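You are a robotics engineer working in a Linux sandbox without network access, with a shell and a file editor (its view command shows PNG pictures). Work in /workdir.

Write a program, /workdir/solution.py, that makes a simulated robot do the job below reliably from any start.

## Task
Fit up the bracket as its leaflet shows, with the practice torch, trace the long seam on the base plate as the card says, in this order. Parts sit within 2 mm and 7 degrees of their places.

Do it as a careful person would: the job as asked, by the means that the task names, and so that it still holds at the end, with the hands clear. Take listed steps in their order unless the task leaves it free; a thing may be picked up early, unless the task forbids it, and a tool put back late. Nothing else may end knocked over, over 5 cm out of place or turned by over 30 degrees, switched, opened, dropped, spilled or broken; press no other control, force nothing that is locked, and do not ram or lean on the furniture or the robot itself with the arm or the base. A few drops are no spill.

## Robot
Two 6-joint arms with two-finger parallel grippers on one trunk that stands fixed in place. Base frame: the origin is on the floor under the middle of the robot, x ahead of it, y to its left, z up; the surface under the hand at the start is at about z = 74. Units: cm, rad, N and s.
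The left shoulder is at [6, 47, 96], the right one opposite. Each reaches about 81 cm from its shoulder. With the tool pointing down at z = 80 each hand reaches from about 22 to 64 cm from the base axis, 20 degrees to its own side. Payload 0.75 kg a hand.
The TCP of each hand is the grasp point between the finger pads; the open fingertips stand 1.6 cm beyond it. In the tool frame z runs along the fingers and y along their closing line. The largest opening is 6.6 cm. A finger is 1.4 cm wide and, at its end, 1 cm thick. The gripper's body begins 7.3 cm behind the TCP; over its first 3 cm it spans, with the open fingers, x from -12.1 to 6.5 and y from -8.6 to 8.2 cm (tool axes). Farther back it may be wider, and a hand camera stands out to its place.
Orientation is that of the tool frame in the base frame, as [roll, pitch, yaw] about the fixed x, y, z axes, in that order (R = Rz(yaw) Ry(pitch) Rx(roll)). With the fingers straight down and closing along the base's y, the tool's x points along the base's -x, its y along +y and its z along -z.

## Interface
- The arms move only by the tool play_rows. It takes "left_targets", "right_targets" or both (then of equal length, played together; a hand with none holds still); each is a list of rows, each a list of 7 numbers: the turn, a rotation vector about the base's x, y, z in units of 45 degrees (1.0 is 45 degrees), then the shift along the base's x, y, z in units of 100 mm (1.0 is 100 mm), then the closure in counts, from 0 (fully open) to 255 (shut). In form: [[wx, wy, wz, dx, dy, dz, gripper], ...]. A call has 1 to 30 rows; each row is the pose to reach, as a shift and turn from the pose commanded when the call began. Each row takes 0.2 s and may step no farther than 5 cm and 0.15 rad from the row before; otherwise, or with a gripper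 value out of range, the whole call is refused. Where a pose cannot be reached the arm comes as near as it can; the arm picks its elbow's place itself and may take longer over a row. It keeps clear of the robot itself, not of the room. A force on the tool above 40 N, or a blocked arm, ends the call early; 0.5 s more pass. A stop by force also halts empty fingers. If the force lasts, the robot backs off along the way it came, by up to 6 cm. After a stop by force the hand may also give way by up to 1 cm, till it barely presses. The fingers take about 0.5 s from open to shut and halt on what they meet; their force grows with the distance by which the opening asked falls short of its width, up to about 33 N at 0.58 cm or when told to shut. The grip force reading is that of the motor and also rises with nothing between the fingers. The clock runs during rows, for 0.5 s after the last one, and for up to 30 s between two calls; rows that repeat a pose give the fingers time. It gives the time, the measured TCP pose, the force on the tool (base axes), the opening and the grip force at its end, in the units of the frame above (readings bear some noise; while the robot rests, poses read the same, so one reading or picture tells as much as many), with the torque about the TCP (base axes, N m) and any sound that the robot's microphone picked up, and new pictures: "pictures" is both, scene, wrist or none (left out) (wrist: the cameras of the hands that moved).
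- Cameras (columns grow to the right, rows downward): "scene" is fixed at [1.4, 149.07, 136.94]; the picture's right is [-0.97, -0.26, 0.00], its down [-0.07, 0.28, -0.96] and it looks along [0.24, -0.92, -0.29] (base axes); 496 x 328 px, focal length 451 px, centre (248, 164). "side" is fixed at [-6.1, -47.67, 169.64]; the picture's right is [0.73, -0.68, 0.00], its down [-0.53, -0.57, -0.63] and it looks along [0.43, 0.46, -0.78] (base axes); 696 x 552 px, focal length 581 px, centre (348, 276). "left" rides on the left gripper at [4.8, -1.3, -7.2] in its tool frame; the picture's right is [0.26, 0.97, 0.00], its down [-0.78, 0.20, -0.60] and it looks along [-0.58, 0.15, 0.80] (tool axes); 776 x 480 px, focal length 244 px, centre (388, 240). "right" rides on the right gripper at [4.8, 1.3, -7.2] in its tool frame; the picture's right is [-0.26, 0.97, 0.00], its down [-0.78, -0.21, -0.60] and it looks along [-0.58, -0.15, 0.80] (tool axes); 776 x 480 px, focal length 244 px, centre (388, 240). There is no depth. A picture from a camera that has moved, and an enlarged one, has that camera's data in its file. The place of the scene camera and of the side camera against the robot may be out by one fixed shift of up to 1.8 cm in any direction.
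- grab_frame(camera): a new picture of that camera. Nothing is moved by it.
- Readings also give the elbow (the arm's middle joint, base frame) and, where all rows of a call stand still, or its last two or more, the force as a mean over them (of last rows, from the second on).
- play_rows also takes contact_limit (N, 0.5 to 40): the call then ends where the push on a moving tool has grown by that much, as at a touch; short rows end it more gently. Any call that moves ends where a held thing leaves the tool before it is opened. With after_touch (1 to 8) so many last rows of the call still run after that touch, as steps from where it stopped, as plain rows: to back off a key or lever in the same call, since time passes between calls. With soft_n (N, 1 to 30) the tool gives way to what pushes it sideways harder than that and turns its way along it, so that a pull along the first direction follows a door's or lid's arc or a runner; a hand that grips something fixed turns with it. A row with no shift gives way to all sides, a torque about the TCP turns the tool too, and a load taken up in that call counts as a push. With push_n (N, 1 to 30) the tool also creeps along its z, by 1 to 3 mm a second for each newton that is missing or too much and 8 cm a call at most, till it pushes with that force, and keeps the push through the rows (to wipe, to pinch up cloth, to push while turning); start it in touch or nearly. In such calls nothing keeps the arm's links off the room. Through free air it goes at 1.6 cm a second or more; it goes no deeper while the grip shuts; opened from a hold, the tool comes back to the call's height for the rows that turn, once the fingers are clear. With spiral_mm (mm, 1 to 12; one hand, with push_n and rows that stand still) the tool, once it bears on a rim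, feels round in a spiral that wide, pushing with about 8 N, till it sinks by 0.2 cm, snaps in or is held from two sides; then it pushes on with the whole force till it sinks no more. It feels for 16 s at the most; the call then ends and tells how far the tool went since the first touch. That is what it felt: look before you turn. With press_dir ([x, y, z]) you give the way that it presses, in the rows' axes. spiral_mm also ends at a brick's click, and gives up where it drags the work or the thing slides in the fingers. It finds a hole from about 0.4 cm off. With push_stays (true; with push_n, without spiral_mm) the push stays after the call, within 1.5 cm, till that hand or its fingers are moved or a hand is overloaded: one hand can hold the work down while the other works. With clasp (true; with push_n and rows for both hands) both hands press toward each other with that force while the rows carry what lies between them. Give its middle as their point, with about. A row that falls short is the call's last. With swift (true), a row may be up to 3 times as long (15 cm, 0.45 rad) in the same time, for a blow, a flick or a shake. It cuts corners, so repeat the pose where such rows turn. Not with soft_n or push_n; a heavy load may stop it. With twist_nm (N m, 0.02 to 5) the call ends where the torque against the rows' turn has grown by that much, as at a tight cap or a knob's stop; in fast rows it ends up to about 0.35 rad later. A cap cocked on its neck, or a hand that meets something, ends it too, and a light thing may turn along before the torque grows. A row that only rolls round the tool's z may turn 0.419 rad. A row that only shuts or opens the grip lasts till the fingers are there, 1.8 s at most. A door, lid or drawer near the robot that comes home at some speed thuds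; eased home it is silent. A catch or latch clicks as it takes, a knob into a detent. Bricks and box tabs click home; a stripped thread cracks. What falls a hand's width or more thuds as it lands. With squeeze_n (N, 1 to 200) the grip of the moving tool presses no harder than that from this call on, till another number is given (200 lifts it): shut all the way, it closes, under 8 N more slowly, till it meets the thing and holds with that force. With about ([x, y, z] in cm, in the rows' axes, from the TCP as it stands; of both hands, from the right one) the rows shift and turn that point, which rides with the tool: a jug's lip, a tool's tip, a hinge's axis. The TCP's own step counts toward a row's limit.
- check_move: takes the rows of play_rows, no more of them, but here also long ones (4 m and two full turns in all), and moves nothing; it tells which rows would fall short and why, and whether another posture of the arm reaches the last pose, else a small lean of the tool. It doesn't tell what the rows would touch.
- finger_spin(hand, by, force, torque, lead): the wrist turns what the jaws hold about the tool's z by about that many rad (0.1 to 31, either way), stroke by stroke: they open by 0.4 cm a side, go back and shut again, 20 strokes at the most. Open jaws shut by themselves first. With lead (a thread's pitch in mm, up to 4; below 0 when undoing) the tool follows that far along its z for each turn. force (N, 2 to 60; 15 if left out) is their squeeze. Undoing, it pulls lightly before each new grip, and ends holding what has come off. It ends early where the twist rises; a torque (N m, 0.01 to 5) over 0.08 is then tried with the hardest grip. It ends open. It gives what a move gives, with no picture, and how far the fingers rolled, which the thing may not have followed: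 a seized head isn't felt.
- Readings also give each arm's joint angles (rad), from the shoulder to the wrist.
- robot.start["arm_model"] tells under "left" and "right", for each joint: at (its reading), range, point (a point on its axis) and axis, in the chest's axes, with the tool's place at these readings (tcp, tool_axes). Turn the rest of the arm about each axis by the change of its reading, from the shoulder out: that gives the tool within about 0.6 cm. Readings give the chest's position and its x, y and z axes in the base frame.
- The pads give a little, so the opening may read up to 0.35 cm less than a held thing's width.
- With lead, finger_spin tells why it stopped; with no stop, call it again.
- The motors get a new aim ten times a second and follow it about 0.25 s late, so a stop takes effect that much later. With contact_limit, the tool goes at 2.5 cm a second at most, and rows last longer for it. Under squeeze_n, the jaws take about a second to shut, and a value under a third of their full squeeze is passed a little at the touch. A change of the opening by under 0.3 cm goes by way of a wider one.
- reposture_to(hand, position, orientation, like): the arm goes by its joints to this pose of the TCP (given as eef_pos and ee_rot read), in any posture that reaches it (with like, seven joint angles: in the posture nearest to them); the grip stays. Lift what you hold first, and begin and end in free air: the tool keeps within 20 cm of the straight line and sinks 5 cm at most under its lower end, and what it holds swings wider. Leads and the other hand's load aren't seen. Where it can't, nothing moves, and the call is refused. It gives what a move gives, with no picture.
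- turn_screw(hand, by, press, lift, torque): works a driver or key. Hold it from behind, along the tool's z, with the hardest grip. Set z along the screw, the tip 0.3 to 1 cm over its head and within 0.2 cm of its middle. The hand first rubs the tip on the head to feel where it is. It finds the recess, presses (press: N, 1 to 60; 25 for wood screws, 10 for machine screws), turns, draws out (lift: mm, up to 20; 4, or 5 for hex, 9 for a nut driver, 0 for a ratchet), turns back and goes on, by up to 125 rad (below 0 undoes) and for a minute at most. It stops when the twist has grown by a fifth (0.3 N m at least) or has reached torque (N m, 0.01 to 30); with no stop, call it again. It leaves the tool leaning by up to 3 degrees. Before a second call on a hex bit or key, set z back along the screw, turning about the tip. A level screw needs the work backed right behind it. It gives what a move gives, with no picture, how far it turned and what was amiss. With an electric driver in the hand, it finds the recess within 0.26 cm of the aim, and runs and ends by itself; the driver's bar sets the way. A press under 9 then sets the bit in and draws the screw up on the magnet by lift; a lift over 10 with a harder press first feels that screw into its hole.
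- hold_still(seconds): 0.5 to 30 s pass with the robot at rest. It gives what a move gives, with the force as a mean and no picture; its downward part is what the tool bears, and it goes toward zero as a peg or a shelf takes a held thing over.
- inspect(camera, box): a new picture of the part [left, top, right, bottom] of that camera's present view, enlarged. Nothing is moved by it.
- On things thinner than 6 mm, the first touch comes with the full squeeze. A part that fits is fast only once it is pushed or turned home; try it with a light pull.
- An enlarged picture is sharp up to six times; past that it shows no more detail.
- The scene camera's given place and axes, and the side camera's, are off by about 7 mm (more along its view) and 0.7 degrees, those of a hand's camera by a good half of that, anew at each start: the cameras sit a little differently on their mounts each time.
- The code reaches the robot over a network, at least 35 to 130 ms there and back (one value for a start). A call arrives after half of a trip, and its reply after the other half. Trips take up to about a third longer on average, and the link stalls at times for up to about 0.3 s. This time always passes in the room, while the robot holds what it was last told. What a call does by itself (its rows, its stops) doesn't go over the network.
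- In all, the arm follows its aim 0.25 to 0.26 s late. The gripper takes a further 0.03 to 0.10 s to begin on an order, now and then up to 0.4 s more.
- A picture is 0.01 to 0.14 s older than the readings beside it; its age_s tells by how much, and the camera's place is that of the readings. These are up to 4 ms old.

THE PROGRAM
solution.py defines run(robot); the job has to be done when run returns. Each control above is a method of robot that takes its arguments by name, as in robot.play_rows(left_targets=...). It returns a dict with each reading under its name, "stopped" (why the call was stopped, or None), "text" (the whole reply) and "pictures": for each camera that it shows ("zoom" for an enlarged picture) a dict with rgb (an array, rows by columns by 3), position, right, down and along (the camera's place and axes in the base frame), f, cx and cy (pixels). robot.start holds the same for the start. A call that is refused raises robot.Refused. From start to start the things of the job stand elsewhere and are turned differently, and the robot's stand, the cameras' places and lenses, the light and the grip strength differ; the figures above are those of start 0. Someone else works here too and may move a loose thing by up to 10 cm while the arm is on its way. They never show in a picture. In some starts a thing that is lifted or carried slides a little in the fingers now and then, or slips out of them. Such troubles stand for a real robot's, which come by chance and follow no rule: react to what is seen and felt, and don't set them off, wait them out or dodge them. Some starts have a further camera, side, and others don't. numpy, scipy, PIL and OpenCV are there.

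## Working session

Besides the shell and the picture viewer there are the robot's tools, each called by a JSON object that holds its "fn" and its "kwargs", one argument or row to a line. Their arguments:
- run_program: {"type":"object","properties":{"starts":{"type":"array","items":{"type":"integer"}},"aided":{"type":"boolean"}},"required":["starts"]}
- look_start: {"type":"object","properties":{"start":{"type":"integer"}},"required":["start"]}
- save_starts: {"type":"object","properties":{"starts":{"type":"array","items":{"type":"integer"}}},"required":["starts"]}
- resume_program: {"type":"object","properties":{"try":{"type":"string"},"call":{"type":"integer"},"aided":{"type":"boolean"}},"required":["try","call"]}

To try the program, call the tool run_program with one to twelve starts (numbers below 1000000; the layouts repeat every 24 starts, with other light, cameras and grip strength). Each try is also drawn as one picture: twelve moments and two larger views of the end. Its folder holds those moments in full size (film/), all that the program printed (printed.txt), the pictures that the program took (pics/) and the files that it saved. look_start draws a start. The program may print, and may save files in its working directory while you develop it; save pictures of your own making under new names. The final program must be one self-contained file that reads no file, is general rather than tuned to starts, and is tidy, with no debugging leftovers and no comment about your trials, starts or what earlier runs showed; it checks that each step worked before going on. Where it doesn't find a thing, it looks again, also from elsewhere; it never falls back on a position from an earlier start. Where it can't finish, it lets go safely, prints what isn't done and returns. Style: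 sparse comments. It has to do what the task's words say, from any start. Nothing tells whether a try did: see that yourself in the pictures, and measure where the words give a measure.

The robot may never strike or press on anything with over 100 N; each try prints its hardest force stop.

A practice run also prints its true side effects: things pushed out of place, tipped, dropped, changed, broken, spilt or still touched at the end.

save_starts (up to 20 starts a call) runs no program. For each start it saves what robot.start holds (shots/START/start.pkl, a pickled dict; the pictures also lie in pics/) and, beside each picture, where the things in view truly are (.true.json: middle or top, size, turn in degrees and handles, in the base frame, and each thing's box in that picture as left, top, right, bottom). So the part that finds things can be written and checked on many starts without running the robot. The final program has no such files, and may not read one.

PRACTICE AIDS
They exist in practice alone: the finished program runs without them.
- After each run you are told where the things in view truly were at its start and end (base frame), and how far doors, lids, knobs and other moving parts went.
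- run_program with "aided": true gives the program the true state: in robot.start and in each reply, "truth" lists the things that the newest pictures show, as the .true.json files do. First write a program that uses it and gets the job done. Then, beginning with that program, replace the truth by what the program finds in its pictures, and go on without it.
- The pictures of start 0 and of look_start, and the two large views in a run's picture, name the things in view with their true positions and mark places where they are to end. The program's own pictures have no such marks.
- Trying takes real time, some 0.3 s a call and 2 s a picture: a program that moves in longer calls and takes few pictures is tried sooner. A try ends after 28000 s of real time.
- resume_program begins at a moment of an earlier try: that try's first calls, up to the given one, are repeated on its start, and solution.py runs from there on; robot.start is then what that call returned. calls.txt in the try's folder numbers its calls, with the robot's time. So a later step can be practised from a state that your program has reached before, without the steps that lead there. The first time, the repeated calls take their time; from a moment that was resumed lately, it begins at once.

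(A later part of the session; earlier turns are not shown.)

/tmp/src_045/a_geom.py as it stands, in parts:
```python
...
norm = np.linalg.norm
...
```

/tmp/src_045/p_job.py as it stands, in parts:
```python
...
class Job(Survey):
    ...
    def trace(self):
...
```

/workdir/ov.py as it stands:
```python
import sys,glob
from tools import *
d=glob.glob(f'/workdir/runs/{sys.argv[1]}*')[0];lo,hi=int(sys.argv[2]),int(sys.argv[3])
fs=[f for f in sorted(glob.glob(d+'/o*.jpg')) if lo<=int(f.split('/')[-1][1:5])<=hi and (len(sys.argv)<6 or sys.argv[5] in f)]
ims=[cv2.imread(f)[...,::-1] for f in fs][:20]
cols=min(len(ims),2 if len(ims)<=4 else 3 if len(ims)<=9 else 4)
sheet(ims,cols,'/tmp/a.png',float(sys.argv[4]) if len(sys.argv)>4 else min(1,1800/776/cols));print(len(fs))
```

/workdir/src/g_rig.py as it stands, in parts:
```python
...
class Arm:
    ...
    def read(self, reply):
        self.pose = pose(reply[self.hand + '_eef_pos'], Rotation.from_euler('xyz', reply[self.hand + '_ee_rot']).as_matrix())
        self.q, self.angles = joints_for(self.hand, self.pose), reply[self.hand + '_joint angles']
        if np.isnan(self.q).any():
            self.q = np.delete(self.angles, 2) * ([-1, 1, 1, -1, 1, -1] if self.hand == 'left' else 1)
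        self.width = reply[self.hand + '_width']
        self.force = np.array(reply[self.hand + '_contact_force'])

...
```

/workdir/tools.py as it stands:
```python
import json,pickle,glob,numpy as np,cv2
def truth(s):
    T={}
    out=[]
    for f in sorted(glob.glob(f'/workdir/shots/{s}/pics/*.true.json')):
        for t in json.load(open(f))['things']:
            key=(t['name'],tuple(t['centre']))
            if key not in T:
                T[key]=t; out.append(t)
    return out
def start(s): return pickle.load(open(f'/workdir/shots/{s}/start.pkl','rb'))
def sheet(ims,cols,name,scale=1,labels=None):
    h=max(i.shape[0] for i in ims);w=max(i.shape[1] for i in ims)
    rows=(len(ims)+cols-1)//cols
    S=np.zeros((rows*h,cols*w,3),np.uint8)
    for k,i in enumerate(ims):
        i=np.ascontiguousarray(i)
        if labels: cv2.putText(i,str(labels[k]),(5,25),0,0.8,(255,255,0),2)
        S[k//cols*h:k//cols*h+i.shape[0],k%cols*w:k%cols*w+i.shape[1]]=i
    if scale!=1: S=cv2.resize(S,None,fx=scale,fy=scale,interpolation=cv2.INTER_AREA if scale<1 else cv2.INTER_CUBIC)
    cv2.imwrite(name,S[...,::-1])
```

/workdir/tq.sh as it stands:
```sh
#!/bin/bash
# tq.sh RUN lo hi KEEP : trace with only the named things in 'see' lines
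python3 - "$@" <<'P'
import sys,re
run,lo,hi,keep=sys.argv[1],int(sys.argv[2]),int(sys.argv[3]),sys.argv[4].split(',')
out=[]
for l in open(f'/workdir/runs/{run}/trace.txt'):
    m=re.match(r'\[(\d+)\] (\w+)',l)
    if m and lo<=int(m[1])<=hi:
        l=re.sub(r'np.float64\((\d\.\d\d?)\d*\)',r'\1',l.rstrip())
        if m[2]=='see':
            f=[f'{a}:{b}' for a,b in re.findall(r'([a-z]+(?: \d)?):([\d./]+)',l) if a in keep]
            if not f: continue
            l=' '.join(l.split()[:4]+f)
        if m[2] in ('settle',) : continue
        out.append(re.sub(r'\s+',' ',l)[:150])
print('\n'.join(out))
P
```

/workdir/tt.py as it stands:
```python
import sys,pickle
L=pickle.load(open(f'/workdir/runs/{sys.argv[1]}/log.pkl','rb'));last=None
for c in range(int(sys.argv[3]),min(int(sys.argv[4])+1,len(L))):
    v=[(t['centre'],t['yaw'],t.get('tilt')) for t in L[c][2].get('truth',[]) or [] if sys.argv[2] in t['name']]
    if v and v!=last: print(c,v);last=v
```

```bash
cd /workdir; ./tq.sh 045_start152 488 690 end,web | grep -v "slide\|grip\|x[0-9.]* web:0.[789][0-9]/0.0[0-9]$" | cut -c1-130 | head -150
```

```text
[491] see side x5.3 web:0.68/0.00
[491] hunt web [0.89 0.71 0.92] [0. 0. 1.]
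[491] hunt gusset [0.71 0.73 0.79] [ 0. -0.01 1. ]
[491] seated [ 0. -0.01 -0.01 0.11 0.02 0.04]
[491] STEP end
[491] plan end 4.4 pick left w0.5 c1.0 z[-0.87 0. -0.5 ] p[1.74 0. 2.75] (3.3s)
[494] travel right [ 33.49 -39.53 110.07] tilt 20 q[ 0.25 -0.45 1.9 0. 1.35 0. ]
[497] travel left [40.22 9.69 79.87] tilt 59 q[-1.14 0.71 1.84 1.64 0.86 -2.41] (1.4s)
[498] see left x1.8 end:0.60/0.06
[500] see left x1.8 end:0.62/0.03
[506] see left x1.4 end:0.71/0.07
[506] plan end 3.4 pass right w0.5 c1.4 z[ 0.26 0. -0.97] p[-1.32 0. 5.08] (2.2s)
[509] travel left [40.3 1.42 88.87] tilt 42 q[-0.71 0.69 1.27 -0.78 1.02 1.53]
[512] travel right [38.67 -4.34 93.39] tilt 34 q[0.78 0.36 1.61 0.48 0.7 2.45]
[514] see right x1.6 end:0.54/0.21
[514] see left x1.4 end:0.72/0.07 web:0.91/0.12
[514] hunt end None [-0.87 0. -0.49] (5.5s)
[514] hunted end {'left': 0.72, 'right': 0.54} None
[517] see right x1.5 end:0.51/0.02
[517] see left x1.4 end:0.65/0.01 web:0.91/0.05
[525] see left x1.8 end:0.67/0.14 web:0.91/0.07
[525] see right x1.2 end:0.51/0.05
[525] hunt end None [ 0.19 -0. -0.98] (4.2s)
[525] hunted end {'right': 0.50, 'left': 0.66} None
[525] plan end 0.0 finish right w0.4 cinf z[ 0.19 0. -0.98] p[-1.02 0.01 5.03]
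[527] travel left [ 33.35 40.22 110.3 ] tilt 19 q[-0.25 -0.45 1.9 0. 1.35 0. ]
[531] travel right [ 50.18 -27.21 85.5 ] tilt 11 q[ 0.43 0.48 1.6 -0.07 0.91 -2.58]
[533] watch left dist 21
[534] see right x1.0 end:0.48/0.00 web:0.85/0.05
[537] see left x2.6 end:0.41/0.09 web:0.89/0.10
[537] see side x5.7 end:0.30/0.00 web:0.70/0.01
[537] see right x1.2 end:0.52/0.02 web:0.81/0.01
[537] hunt end None [ 0.19 -0. -0.98] (11.7s)
[537] hunted end {'right': 0.52, 'left': 0.40, 'side': 0.30} None
[541] see left x2.4 end:0.46/0.04 web:0.86/0.03
[541] see right x1.2 end:0.52/0.04 web:0.76/0.02
[541] hunt end [0.66 0.6 ] [-0.35 0. -0.94] (5.8s)
[541] hunted end {'right': 0.52, 'left': 0.45} [0.65, 0.59]
[544] over [0.02 0.05 0.4 ]
[546] sink 0 0.56 [-9.1 -3.9 3.7]
[547] sink 4 0.55 [-2.1 -1.4 7.8]
[549] see left x2.4 end:0.71/0.24 web:0.34/0.02
[549] see right x1.3 end:0.59/0.04 web:0.17/0.08
[549] down [-0.05 0.13 0.32] 0.40932765668822857 [-2.1 -1.4 7.8]
[551] STEP end
[551] plan end 6.1 pass left w0.5 c0.9 z[-1. 0. 0.] p[1.25 0. 2. ] (1.9s)
[553] travel left [ 33.23 40.31 110.43] tilt 20 q[-0.25 -0.45 1.9 0. 1.35 0. ]
[557] travel right [34.6 -5.16 94.68] tilt 34 q[0.82 0.27 1.7 0.52 0.75 2.38]
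[560] travel left [35.7 0.73 95.93] tilt 34 q[-0.84 0.49 1.32 -0.55 1.04 -1.99]
[562] see left x1.6 end:0.76/0.23 web:0.28/0.08
[562] see right x1.3 end:0.72/0.16
[565] see left x1.6 end:0.73/0.03 web:0.24/0.05
[565] see right x1.3 end:0.72/0.03
[579] see right x1.6 end:0.68/0.16
[579] see left x1.3 end:0.62/0.07 web:0.17/0.05
[579] plan end 3.5 pass right w0.5 c1.2 z[-0.26 0. -0.97] p[-0.98 0. 5.45] (1.6s)
[581] travel right [ 33.75 -39.41 110.27] tilt 20 q[ 0.25 -0.45 1.9 0. 1.35 0. ]
[582] travel left [35.14 -1.83 92.86] tilt 34 q[-0.88 0.58 1.27 -0.54 0.98 -2.01]
[584] travel right [34.05 -8.18 96.04] tilt 40 q[ 0.75 0.14 1.9 0.76 0.65 -1.04]
[586] see right x1.8 end:0.73/0.20
[586] see left x1.2 end:0.60/0.05 web:0.17/0.05
[589] see right x1.7 end:0.76/0.03
[589] see left x1.2 end:0.59/0.01 web:0.17/0.01
[599] see left x1.6 end:0.71/0.21 web:0.28/0.06
[599] see right x1.4 end:0.60/0.05
[599] plan end 0.0 finish right w0.5 cinf z[-0.25 -0.01 -0.97] p[-0.8 0.05 5.57]
[601] travel left [ 33.21 40.18 110.19] tilt 20 q[-0.25 -0.45 1.9 0. 1.35 0. ]
[603] travel right [ 50.44 -27.01 86.1 ] tilt 14 q[0.36 0.75 1.1 0.11 1.54 0.42]
[605] watch left dist 23
[606] see right x1.0 end:0.56/0.04 web:0.39/0.07
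[609] see left x2.8 end:0.38/0.04 web:0.26/0.03
[609] see side x5.8 end:0.41/0.00 web:0.28/0.00
[609] see right x1.4 end:0.64/0.15 web:0.56/0.01
[609] hunt end None [ 0.24 -0.01 -0.97] (9.6s)
[609] hunted end {'right': 0.64, 'left': 0.37, 'side': 0.41} None
[613] see left x2.6 end:0.50/0.39 web:0.26/0.05
[613] see right x1.4 end:0.28/0.05
[613] hunt end [0.53 0.68] [ 0.26 -0. -0.97] (4.5s)
[613] hunted end {'right': 0.28, 'left': 0.50} [0.53, 0.68]
[619] over [0.04 0.05 0.3 ]
[621] sink 0 0.0 [-5.2 -1. 0. ]
[622] sink 0 0.01 [ 5.4 2.3 -1.8]
[624] see left x2.6 end:0.61/0.04 web:0.24/0.02
[624] see right x1.5 end:0.82/0.06 web:0.58/0.09
[624] down [-0.07 0.16 0.01] 0.029431446412668767 [ 5.4 2.3 -1.8]
[629] see left x2.6 end:0.32/0.02 web:0.25/0.02
[629] see right x1.9 end:0.57/0.07 web:0.42/0.06
[632] see left x1.9 end:0.33/0.04 web:0.26/0.04
[632] see side x5.0 end:0.14/0.01 web:0.38/0.01
[632] see side x5.0 end:0.14/0.29 web:0.28/0.27
[632] bearings side 0.5407103390705452 0.5596022516680079
[632] see right x1.5 end:0.49/0.02 web:0.26/0.04
[632] hunt web [0.29 0.55 0.41] [0. 0. 1.]
[632] hunt web [0.44 0.51 0.54] [0. 0.57 0.82] (2.0s)
[632] hunt web None [0. 0.57 0.82]
[632] hunt gusset [0.77 0. 0.75] [ 0. -0. 1.]
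[632] hunt end [0.21 0.14 0.45] [0. 0. 1.]
[632] hunt end [0.4 0.28 0.47] [ 0.41 -0. 0.91] (2.1s)
[632] hunt end [0.45 0.45 0.55] [-0.05 -0. 1. ]
[632] seated [-0.05 -0. -0.03 -0.04 0.02 0.58]
[632] STEP web
[632] plan web 13.8 pick right w0.5 c3.2 z[-0.87 0. -0.5 ] p[5.18 0. 5.89] (5.6s)
[636] travel right [ 57.31 -26.72 83.68] tilt 66 q[ 0.03 1.14 0.81 1.11 1.66 -1.29]
[637] see right x1.2 end:0.11/0.09 web:0.34/0.07
[637] watch left dist 23
[639] see left x1.8 end:0.20/0.01 web:0.47/0.02
[639] see side x4.2 web:0.46/0.00
[639] TROUBLE Lost('the web is not where it was')
[641] travel left [ 24.06 7.94 114.03] tilt 24 q[-1.27 0.08 1.26 0.31 1.49 -0.47]
[643] travel right [ 33.64 -39.55 110.03] tilt 20 q[ 0.25 -0.45 1.9 0. 1.35 0. ]
[645] travel right [ 23.42 -18.55 113.91] tilt 21 q[ 1.16 -0.23 1.59 -0.27 1.57 0.73]
[651] see left x2.8 end:0.23/0.05
[651] see right x2.1 end:0.53/0.12
[651] see side x2.9 end:0.14/0.01
[654] see left x6.0 end:0.14/0.01
[654] see right x6.0 end:0.33/0.00
[654] see side x6.0 end:0.14/0.00
[654] hunt end [0.24 0.41 0.05] [0. 0. 1.]
[654] hunt end None [0. 0. 1.] (2.3s)
[654] hunt end [0.37 0.42 0.44] [0. 0. 1.]
[657] hunt web [0.17 0.26 0.2 ] [0. 0. 1.]
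[657] hunt web [0.28 0.42 0.41] [ 0. -0.41 0.91] (2.4s)
[657] hunt web None [ 0. -0.41 0.91]
[657] trial web [ 52.81 -18.05 77.32] [-0. 0.41 0.91] [0.42 0.41 0.28] True
[660] hunt end [0.09 0.43 0.13] [0. 0. 1.]
[660] hunt end [0.3 0.3 0.28] [ 0.41 -0. 0.91] (2.6s)
[660] hunt end [0.36 0.39 0.41] [0. 0. 1.]
[660] trial end [ 51.21 -25.59 77.9 ] [0.01 0. 1. ] [0.41 0.39 0.36] True
[660] search web [([61.0, -18.0], 0.56), ([61.0, -18.0], 0.53), ([61.0, -18.0], 0.5), ([62.0, -17.0], 0.45), ([56.0, -19.0], 0.43)
[663] fine [0.55 0.54 0.5 0.43 0.42 0.4 ]
[663] see side x4.6 web:0.76/0.12
[663] trial web [ 61.36 -18.21 74.44] [-0.04 0.98 0.17] [0.79 0.76 0.74] True
[663] see left x6.0 web:0.78/0.11
[663] see side x4.6 web:0.76/0.11
[663] trial web [ 61.37 -18.21 74.44] [ 0.04 -0.98 0.17] [0.78 0.76 0.73] True
[663] see left x6.0 web:0.85/0.16
[663] see side x4.6 web:0.76/0.12
[663] trial web [ 55.52 -19.09 75.46] [ 0.04 0.98 -0.17] [0.85 0.76 0.76] True
[663] search end [([50.0, -24.0], 0.38), ([69.0, -7.0], 0.35), ([50.0, -23.0], 0.35), ([68.0, -11.0], 0.35), ([66.0, -16.0], 0.34)
[666] fine [0.53 0.4 0.38 0.35 0.32 0.28]
[666] see left x6.0 end:0.92/0.21
[666] see right x6.0 end:0.81/0.20
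[666] see side x6.0 end:0.78/0.07
[666] trial end [ 50.3 -25.61 77.28] [-0.01 0.01 1. ] [0.92 0.81 0.78] True
[666] missing [] []
[666] STEP web
[666] plan end 1.0 pick right w0.5 c1.0 z[-0. 0. -1.] p[2. 0. 5.25] (12.8s)
[668] travel right [ 48.19 -25.58 86.65] tilt 0 q[0.45 0.52 1.47 0.02 1.16 0.53]
[669] see right x1.8 web:0.92/0.04 end:0.88/0.03
[671] see right x1.8 web:0.92/0.03 end:0.85/0.03
```

```bash
cd /workdir; python3 ov.py 045_start152 498 549 0.5; python3 tt.py 045_start152 end 491 552 | cut -c1-150
```

```text
17
491 [([45.8, 8.8, 78.2], -3.0, 0)]
505 [([45.9, 8.7, 81.5], -3.0, 1)]
507 [([48.3, 15.4, 83.1], 1.0, 32)]
508 [([45.3, 10.8, 85.9], -51.0, 48)]
509 [([40.4, -0.7, 88.7], -107.0, 17)]
511 [([40.4, -0.7, 88.8], -107.0, 17)]
515 [([40.4, -0.8, 88.9], -107.0, 17)]
519 [([40.3, -0.8, 88.9], -107.0, 17)]
523 [([40.3, -0.8, 89.0], -107.0, 17)]
526 [([40.4, -0.8, 89.1], -107.0, 17)]
528 [([43.6, -11.0, 86.7], -9.0, 34)]
529 [([47.1, -20.8, 85.7], 96.0, 29)]
530 [([48.9, -26.7, 85.8], 156.0, 11)]
531 [([52.0, -27.7, 83.5], 179.0, 5)]
532 [([52.1, -27.7, 83.6], 179.0, 5)]
533 [([52.1, -27.6, 83.6], 179.0, 5)]
538 [([52.0, -26.4, 81.9], 179.0, 5)]
539 [([52.0, -26.0, 81.2], 180.0, 5)]
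542 [([50.0, -24.3, 86.5], -163.0, 38)]
543 [([52.4, -26.1, 81.9], 179.0, 35)]
544 [([52.4, -26.1, 81.8], 179.0, 37)]
545 [([52.3, -26.2, 81.4], 179.0, 37)]
546 [([52.5, -26.1, 81.4], 179.0, 37)]
550 [([52.4, -26.1, 82.3], 179.0, 37)]
551 [([52.4, -26.1, 85.1], 179.0, 37)]
552 [([52.4, -26.2, 85.1], 179.0, 37)]
```

View /tmp/a.png

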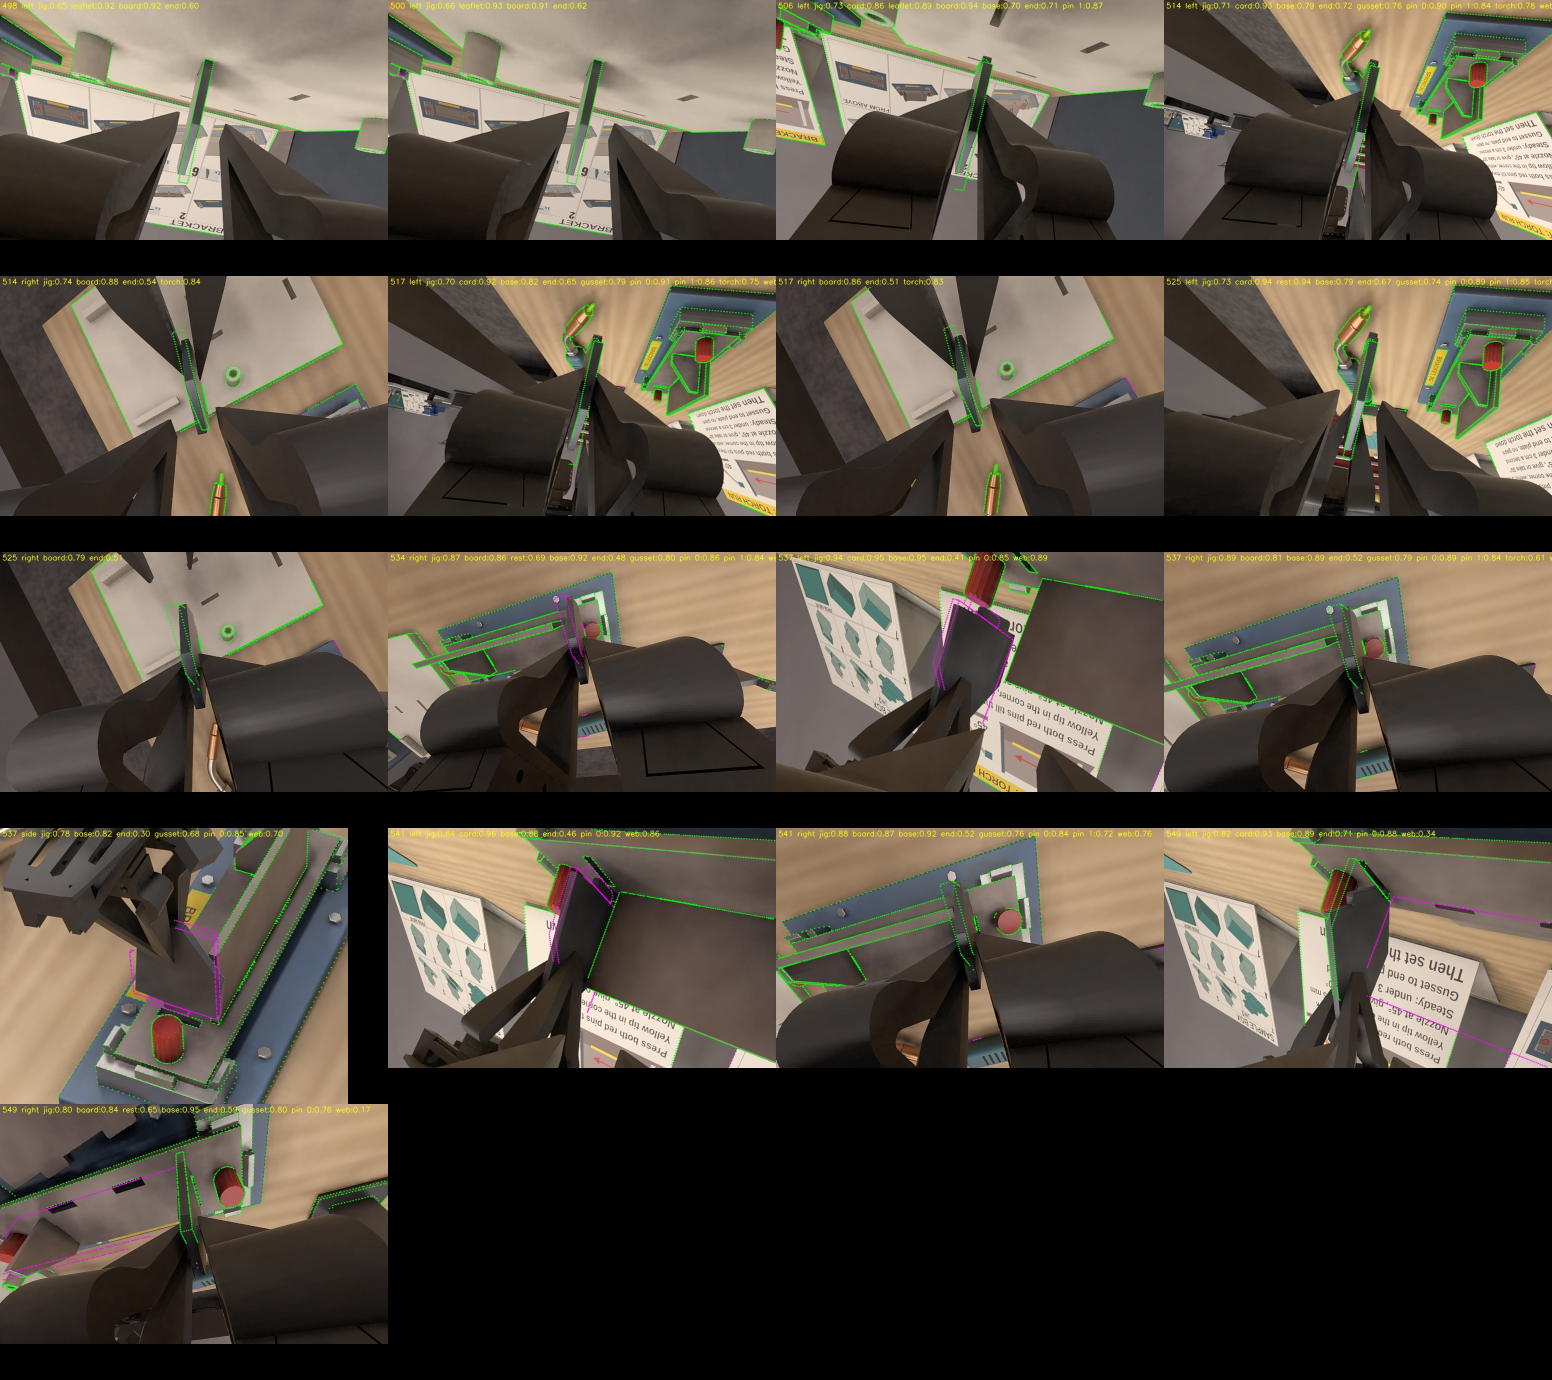

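```bash
cd /workdir; grep -n "trial end\|hunt end" runs/045_start152/trace.txt | head -12; ./tq.sh 045_start152 0 495 end | grep "see" | awk '{print $1,$3,$4,$5}' | tr '\n' ';' | cut -c1-2500; echo; cat src/b_models.py | sed -n 1,151p
```

```text
56:[38] hunt end [0.95 0.   0.77] [-0. -0.  1.] 
57:[38] trial end [45.72  8.72 75.14] [ 0. -0.  1.] [0.95 0.77] False
58:[38] hunt end [0.84 0.82 0.41] [-0.01 -0.    1.  ] 
59:[38] hunt end None [-0.01 -0.    1.  ] (1.7s)
60:[38] hunt end None [-0.01 -0.    1.  ] 
61:[38] trial end [45.71  8.69 75.21] [-0.    0.01  1.  ] [0.84 0.82 0.41] False
651:[514] hunt end None [-0.87  0.   -0.49] (5.5s)
664:[525] hunt end None [ 0.19 -0.   -0.98] (4.2s)
674:[537] hunt end None [ 0.19 -0.   -0.98] (11.7s)
680:[541] hunt end [0.66 0.6 ] [-0.35  0.   -0.94] (5.8s)
738:[609] hunt end None [ 0.24 -0.01 -0.97] (9.6s)
744:[613] hunt end [0.53 0.68] [ 0.26 -0.   -0.97] (4.5s)
[71] left x2.1 end:0.82/0.07;[71] side x3.3 end:0.42/0.00;[100] left x2.1 end:0.83/0.03;[100] side x3.3 end:0.43/0.00;[120] Lost('the torch is;[129] left x2.1 end:0.83/0.01;[129] right x2.6 end:0.78/0.18;[129] side x3.3 end:0.42/0.01;[141] right x1.0 end:0.25/0.24;[152] right x1.0 end:0.52/0.08;[152] side x3.0 end:0.92/0.05;[156] left x1.0 end:0.76/0.10;[158] left x1.0 end:0.80/0.05;[163] left x1.0 end:0.48/0.06;[170] right x1.0 end:0.44/0.10;[173] right x1.0 end:0.38/0.06;[182] right x1.0 end:0.38/0.05;[191] side x3.3 end:0.64/0.01;[262] right x2.1 end:0.78/0.08;[264] right x1.8 end:0.63/0.05;[270] right x1.6 end:0.75/0.05;[277] right x1.0 end:0.68/0.03;[280] side x6.0 end:0.71/0.01;[308] left x1.5 end:0.35/0.12;[310] left x1.5 end:0.34/0.02;[314] left x1.2 end:0.40/0.04;[332] side x3.0 end:0.96/0.03;[335] left x5.9 end:0.84/0.04;[335] side x6.0 end:0.42/0.00;[379] right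 x1.0 end:0.89/0.06;[389] right x1.4 end:0.45/0.02;[389] left x1.4 end:0.71/0.12;[392] right x1.4 end:0.39/0.02;[392] left x1.4 end:0.70/0.02;[401] left x1.7 end:0.53/0.04;[436] left x2.2 end:0.24/0.03;[438] left x2.1 end:0.26/0.02;[442] left x1.7 end:0.28/0.06;[449] right x2.0 end:0.73/0.06;[452] right x1.8 end:0.71/0.02;[461] right x1.5 end:0.80/0.05;[471] side x6.0 end:0.73/0.02;



# ---------------------------------------------------------------- the things, in their own frames (cm)

RED, BLUE, TEAL, COPPER, YELLOW, CREAM, STEEL, BLACK = range(1, 9)
BLOCK_TOP = 2.8
PIN_HOLES = (-9.7, 9.7)
SLOTS = [(-6.11, -5.5, -1.46, 0.25), (-4.66, -2.15, 1.29, 1.9), (1.35, 3.86, 1.29, 1.9), (6.83, 7.44, -1.86, 0.85)]
NOZZLE = unit([0, 1, -1])
TIP = np.array([0, 17.35, -6.95])


def jig_shape():
    s = Shape()
    s.solid(np.vstack([grid((-13.47, 13.47), (-5.46, 5.46), (0, 0.9)), oblong(-13.37, 13.37, -5.38, 5.38, 1)]), 0.06, BLUE)
    s.outline(oblong(-5, 5, -5.2, -3.8, 1), EZ, 0.03).paint(BLUE, grid((-6.5, 0, 6.5), (-2.5, 4), (1,)))
    for k in (-1, 1):
        s.solid(grid((8.4 * k, 11.8 * k), (-3.7, 3.7), (1, BLOCK_TOP)))
        s.outline(ring([9.7 * k, 0, BLOCK_TOP], EZ, 0.48), EZ)
        profile = [(0, 0), (0.65, 0), (0.65, 0.78), (0.31, 0.78), (0, 0.38)]
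        s.solid(np.array([[(11.08 + a) * k, y, BLOCK_TOP + z] for a, z in profile for y in (-1.2, 1.2)]), 0.04)
        for side in (-1, 1):
            s.solid(np.array([[x * k, (2.98 + a) * side, BLOCK_TOP + z] for a, z in profile for x in (9.2, 10.8)]), 0.04)
    return s


def board_shape():
    s = Shape(0.15).solid(grid((-12, 12), (-14.5, 14.5), (0, 1.2)), 0.04, CREAM)
    s.paint(CREAM, grid((-10, 0, 10), (-3, 7), (1.2,))).paint(-CREAM, ring([0, 0, 0], EZ, 19, 8))
    for k in (-1, 1):
        s.solid(grid((8.0 * k, 9.0 * k), (-13.0, -6.0), (1.2, 2.4)), None)
        s.solid(rod([9.5 * k, 1.5, 1.2], [9.5 * k, 1.5, 3.4], 0.9), 0.04)
        s.outline(ring([9.5 * k, 1.5, 3.4], EZ, 0.47), EZ, 0.04)
    behind_web = (s.marks[:, 1] > 14) & (abs(s.marks[:, 0]) < 8)
    s.marks = s.marks[~behind_web]
    return s


def base_shape():
    s = Shape().solid(grid((-11, 11), (-2.9, 2.9), (-0.3, 0.3))).paint(STEEL, grid((-8.3, 0, 8.3), (-1.7, 1.7), (0,)))
    for k in (-1, 1):
        for slot in SLOTS:
            s.outline(oblong(*slot, 0.3 * k), EZ * k)
        for x in PIN_HOLES:
            s.outline(ring([x, 0, 0.3 * k], EZ, 0.48), EZ * k)
    return s


def plate_shape(outline, tabs):
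    s = Shape().solid(slab(outline)).paint(STEEL, (slab(outline)[::2] + slab(outline).mean(0)) / 2)
    for a, b in tabs:
        foot = grid((a + 0.12, b - 0.12), (-0.15, 0.15), (-0.6,))
        s.solid(np.vstack([grid((a, b), (-0.25, 0.25), (0, -0.35)), foot]), 0.04)
    return s


def pin_shape():
    s = Shape(0.05).solid(np.vstack([rod([0, 0, 0], [0, 0, 2.25], 0.89), ring([0, 0, 2.4], EZ, 0.8)]), 0.03, RED)
    s.paint(RED, grid((-0.3, 0.3), (0,), (0.5, 1.9)))
    return s.solid(np.vstack([rod([0, 0, 0], [0, 0, -1.85], 0.4), ring([0, 0, -2], EZ, 0.28)]), 0.03)


def torch_shape():
    s = Shape()
    ball = unit(np.array([v for v in itertools.product((-1, 0, 1), repeat=3) if any(v)]))
    s.solid((grid((-0.67, 0.67), (-5.5, 5.37), (-0.94, 0.94))[:, None] + 0.82 * ball).reshape(-1, 3), 0.04, TEAL, smooth=True)
    s.solid(rod([0, -6.2, 0], [0, -8.5, 0], 1.41, 1.1), 0.06, smooth=True)
    s.solid(rod([0, 6, 0], [0, 7.1, 0], 1.0), None)
    back = [TIP - NOZZLE * d for d in (7.19, 3.1, 1.38, 0.15)]
    s.tube([[0, 7.1, 0], [0, 8.9, 0], [0, 10, -0.12], [0, 11, -0.62], back[0]], 0.68, 0.05)
    s.solid(np.vstack([rod(back[0], back[1], 0.95), ring(back[2], NOZZLE, 0.685)]), 0.03, COPPER)
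    s.paint(TEAL, grid((0,), (-5, -2, 2, 5), (0,))).paint(COPPER, [TIP - NOZZLE * d for d in (2.5, 4.3, 6.2)])
    return s.solid(np.vstack([rod(back[2], back[3], 0.195, count=12), ring(TIP, NOZZLE, 0.08, 12)]), 0.02, YELLOW, True)


def rest_shape():
    s = Shape(0.15).solid(grid((-4, 4), (-7, 7), (0, 0.4)), 0.06)
    for k in (-1, 1):
        s.solid(grid((-2.2, 2.2), (4.8 * k, 5.6 * k), (0.4, 6.6)), 0.06)
        for side in (-1, 1):
            prong = [(1.7, 6.6), (2.2, 6.6), (1.7, 7.8), (2.4, 9.8), (2.9, 9.7)]
            s.solid(np.array([[x * side, y * k, z] for x, z in prong for y in (4.8, 5.6)]), 0.1)
    return s.paint(BLACK, oblong(-3, 3, -5.5, 5.5, 0.4)).paint(-BLACK, ring([0, 0, 0], EZ, 10, 6) * [0.8, 1, 1])


def sign_shape(width):
    """A printed card that leans back on its foot."""
    def face(across, up):
        return np.array([[x * width / 2, -9.6 + 13.9 * y, 0.2 + 26.2 * y] for x, y in grid(across, up)])

    s = Shape(0.4).solid(np.vstack([face((-1, 1), (0, 1)) + 0.1 * EY, oblong(-width / 2, width / 2, -9.5, 9.6, 0)]), None)
    s.outline(face((-1, 1), (0, 1))[[0, 1, 3, 2]], unit([0, -26.2, 13.9]), 0.15)
    s.paint(CREAM, face((-0.85, 0, 0.85), (0.08, 0.45, 0.8))).paint(-CREAM, face((-1.12, -0.4, 0.4, 1.12), (-0.1, 1.08)))
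    return s.paint(YELLOW if width < 40 else -YELLOW, face((-0.9, -0.3, 0.3, 0.9), (0.9, 0.97)))


def finger_shape(side):
    """A finger, with its pad in the plane y = 0."""
    p = np.array([[0.94, -0.01, 1.47], [-0.04, -0.03, 1.43], [-2.165, 0.56, -4.5], [1.67, 0.44, -2.5],
                  [0.305, 0.17, -0.285], [-1.19, 0.575, -4.5], [0.74, 0.395, -2.5], [0.91, 0.14, 1.55],
                  [1.72, 1.9, -2.5], [-0.04, 0.14, 1.5], [-2.6, 0.7, -5.8], [-2.6, 2.6, -5.8], [1.9, 0.6, -3.5],
                  [1.9, 2.3, -3.5]]) * [1, side, 1]
    s = Shape()
    for a, b in ((0, 1), (1, 2), (0, 3), (4, 5), (4, 6)):
        s.edge(p[a], p[b], -EY * side, -EY * side)
    s.edge(p[7], p[8], EX, EX)
    return s, Shape().solid(p, None).solid(KNUCKLE * [1, side, 1], None)


KNUCKLE = np.array([[x, y, z] for x, z in ((1.8, -3.3), (2.65, -4.6), (2.7, -5.5), (2.3, -6.3), (1.6, -7.3), (-2.6, -7.3),
                                           (-2.6, -5.5)) for y in (0.65, 2.6)])
FINGERS = {side: finger_shape(side) for side in (-1, 1)}
FINGER_BULK = {side: Shape().solid(np.array([[x, y * side, z] for z, xs, ys in (
    (1.6, (-0.7, 0.9), (0, 1.0)), (-1.6, (-1.2, 1.5), (0, 1.6)), (-3.5, (-1.9, 1.9), (0.5, 2.3)),
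    (-5.5, (-2.6, 2.7), (0.65, 2.6)), (-7.3, (-2.6, 2.3), (0.65, 2.6))) for x in xs for y in ys]), None) for side in (-1, 1)}
GUSSET = [(-1.85, 0), (1.85, 0), (1.85, 5.15), (0.83, 5.15), (-1.85, 1.4)]
END_PLATE = [(-2.6, 0), (2.6, 0), (2.6, 6.6), (-0.07, 6.6), (-2.6, 3.4)]
WEB = [(-7.2, 0), (7.2, 0), (7.2, 6), (-7.2, 6)]
SHAPES = {
    'jig': jig_shape(), 'board': board_shape(), 'base': base_shape(), 'pin': pin_shape(), 'torch': torch_shape(),
    'rest': rest_shape(), 'leaflet': sign_shape(42), 'card': sign_shape(30),
    'web': plate_shape(WEB, [(-4.2, -1.8), (1.8, 4.2)]),
    'gusset': plate_shape(GUSSET, [(-0.8, 0.8)]),
    'end': plate_shape(END_PLATE, [(-1.8, 0.8)]),
}
FIXTURES = ('jig', 'card', 'leaflet', 'board', 'rest')
SIGNS = ('card', 'leaflet')
PLATES = ('web', 'gusset', 'end')
WEIGHT = {'base': 5.9, 'web': 3.4, 'gusset': 0.55, 'end': 1.2, 'pin': 0.2, 'torch': 3.4}
ACROSS = rot(EZ * np.pi / 2)
ON_BOARD = {'base': pose([0, -9.5, 2.7]), 'web': pose([0, 12, 1.2]),
            'gusset': pose([-3.2, 1.5, 1.2], ACROSS), 'end': pose([3.2, 2.0, 1.2], ACROSS)}
Seat = namedtuple('Seat', 'parent pose depth away')
SEATS = {'base': Seat('jig', pose([0, 0, BLOCK_TOP + 0.3]), 0.8, np.zeros(3)),
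         'web': Seat('base', pose([-0.4, 1.6, 0.3]), 0.6, np.zeros(3)),
         'gusset': Seat('base', pose([-5.8, -0.65, 0.3], ACROSS), 0.6, -EY),
         'end': Seat('base', pose([7.14, 0, 0.3], ACROSS), 0.6, EX)}
PIN_SEATS = [Seat('base', pose([x, 0, 0.3]), 2.0, np.zeros(3)) for x in PIN_HOLES]
SKINS = {kind: shape.skin(0.9) for kind, shape in SHAPES.items() if kind not in SIGNS}


def kind_of(name):
    return name.split()[0]


def seats_of(name):
    return PIN_SEATS if kind_of(name) == 'pin' else [SEATS[name]]


def shape_of(name):
    return SHAPES[kind_of(name)]
```

```bash
cd /workdir; cat > /tmp/x2.py <<'P'
import glob,re,numpy as np
# fixture trials: position vs last accepted/most common good position in that run
for name in ('board','rest','card','leaflet'):
    good,bad=[],[]
    for d in sorted(glob.glob('/workdir/runs/0[34]*')):
        try: L=open(d+'/trace.txt').read().split('\n')
        except: continue
        T=[]
        for l in L:
            m=re.match(r'\[(\d+)\] trial '+name+r' \[(.*?)\] \[.*?\] \[(.*?)\]',l)
            if m and m[3].strip(): T.append((np.array(m[2].split(),float),[float(x) for x in m[3].split()]))
        if not T: continue
        ref=max(T,key=lambda t:t[1][0]+0.3*sum(t[1][1:2]))
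        for p,s in T:
            (good if np.linalg.norm(p-ref[0])<1.5 else bad).append((s,d[-12:]))
    print(name,'good lowest',sorted(good)[:9]); print('   bad highest',sorted(bad)[::-1][:8],len(good),len(bad))
P
python3 /tmp/x2.py
cat > /tmp/x3.py <<'P'
import glob,re,numpy as np
# last shares of the held part before each 'over'
out=[]
for d in sorted(glob.glob('/workdir/runs/04[0145]*')):
    last={};step=None;L=open(d+'/trace.txt').read().split('\n')
    for i,l in enumerate(L):
        m=re.match(r'\[(\d+)\] plan (\w+(?: \d)?) .* finish (\w+)',l)
        if m: step,hand=m[2],m[3]
        m=re.match(r'\[(\d+)\] see (\w+) x[\d.]+ (.*)',l)
        if m and step:
            f={a:float(b) for a,b,c in re.findall(r'([a-z]+(?: \d)?):([\d.]+)/([\d.]+)',m[3])}
            if step in f: last[m[2]]=f[step]
        if ' hunted ' in l and not l.endswith('None'): last['hunt']=l.split('} ')[-1][:60]
        m=re.match(r'\[(\d+)\] over',l)
        if m:
            o='left' if hand=='right' else 'right'
            dn=next((x for x in L[i:] if '] down ' in x),'')
            out.append((last.get(o,0),last.get(hand,0),d[-12:],m[1],step,re.sub(r'np.float64\((\d\.\d\d)\d*\)',r'\1',last.get('hunt','')),dn.split('] ')[2][:5] if dn else '')); last={}
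print(len(out))
for x in sorted(out)[:22]: print(x)
P
python3 /tmp/x3.py
```

```text
board good lowest [([0.76], '045_start147'), ([0.77], '045_start147'), ([0.77], '045_start147'), ([0.79], '045_start147'), ([0.79, 0.78], '040_start123'), ([0.8, 0.66], '/031_start20'), ([0.8, 0.72], '/031_start18'), ([0.8, 0.77], '039_start114'), ([0.81, 0.69], '/031_start21')]
   bad highest [([0.63, 0.52], '045_start150'), ([0.63], '045_start147'), ([0.61, 0.61], '045_start147'), ([0.6, 0.32], '/033_start20'), ([0.59, 0.41], '/032_start20'), ([0.59, 0.4], '/031_start20'), ([0.59], '045_start147'), ([0.58], '045_start147')] 88 22
rest good lowest [([0.58], '/032_start20'), ([0.61], '/031_start21'), ([0.61], '/032_start21'), ([0.63], '/031_start20'), ([0.63], '/032_start21'), ([0.63], '/032_start21'), ([0.64], '/033_start97'), ([0.64], '/034_start97'), ([0.65], '/031_start21')]
   bad highest [([0.64, 0.23], '035_start121'), ([0.52], '045_start150'), ([0.47], '041_start131'), ([0.47], '035_start121'), ([0.41], '/032_start21'), ([0.41], '/032_start20'), ([0.39], '/033_start97'), ([0.38, 0.19], '035_start121')] 110 33
card good lowest [([0.85, 0.56], '045_start148'), ([0.86, 0.68, 0.56], '033_start100'), ([0.89, 0.58, 0.5], '/031_start17'), ([0.9, 0.88], '040_start124'), ([0.9, 0.9, 0.68], '043_start138'), ([0.92, 0.92], '/032_start19'), ([0.93, 0.91], '035_start121'), ([0.93, 0.92], '/031_start19'), ([0.93, 0.92, 0.9], '045_start160')]
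   bad highest [] 84 0
leaflet good lowest [([0.82, 0.81, 0.69], '035_start110'), ([0.83, 0.81, 0.69], '034_start110'), ([0.83, 0.82, 0.76], '041_start134'), ([0.84, 0.76], '041_start131'), ([0.84, 0.8], '/032_start14'), ([0.84, 0.83], '/030_start14'), ([0.85, 0.79, 0.69], '035_start113'), ([0.86, 0.82], '035_start115'), ([0.86, 0.83], '036_start115')]
   bad highest [] 84 0
161
(0.46, 0.52, '045_start152', '544', 'end', '[0.65, np.float64(0.59659616113215', '0.409')
(0.5, 0.28, '045_start152', '619', 'end', '[0.53, np.float64(0.68105334808785', '0.029')
(0.53, 0.77, '045_start160', '394', 'end', '[0.99, np.float64(0.65798735100546', '0.496')
(0.55, 0.74, '045_start186', '252', 'gusset', '', '0.015')
(0.59, 0.9, '045_start151', '410', 'end', '', '0.012')
(0.62, 0.73, '044_start162', '255', 'gusset', '', '0.026')
(0.62, 0.75, '045_start160', '408', 'end', '', '0.001')
(0.64, 0.76, '045_start147', '476', 'gusset', '', '0.043')
(0.64, 0.78, '040_start124', '312', 'gusset', '[0.81, np.float64(0.57400702102932', '0.073')
(0.64, 0.81, '041_start131', '363', 'end', '', '0.022')
(0.65, 0.79, '041_start131', '260', 'web', '', '0.055')
(0.66, 0.78, '045_start147', '435', 'web', '', '-0.00')
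(0.66, 0.8, '040_start122', '366', 'gusset', '', '-0.02')
(0.66, 0.87, '045_start149', '430', 'end', '', '0.031')
(0.67, 0.8, '045_start152', '418', 'web', '', '0.020')
(0.67, 0.81, '045_start148', '272', 'web', '', '0.023')
(0.67, 0.82, '041_start129', '318', 'gusset', '', '0.100')
(0.67, 0.87, '040_start115', '751', 'end', '', '0.058')
(0.67, 0.87, '045_start149', '388', 'gusset', '[0.90]', '0.064')
(0.68, 0.78, '045_start148', '259', 'web', '', '0.588')
(0.68, 0.86, '045_start151', '368', 'gusset', '', '0.049')
(0.69, 0.76, '045_start160', '292', 'web', '[0.76, np.float64(0.67021247042133', '0.002')
```

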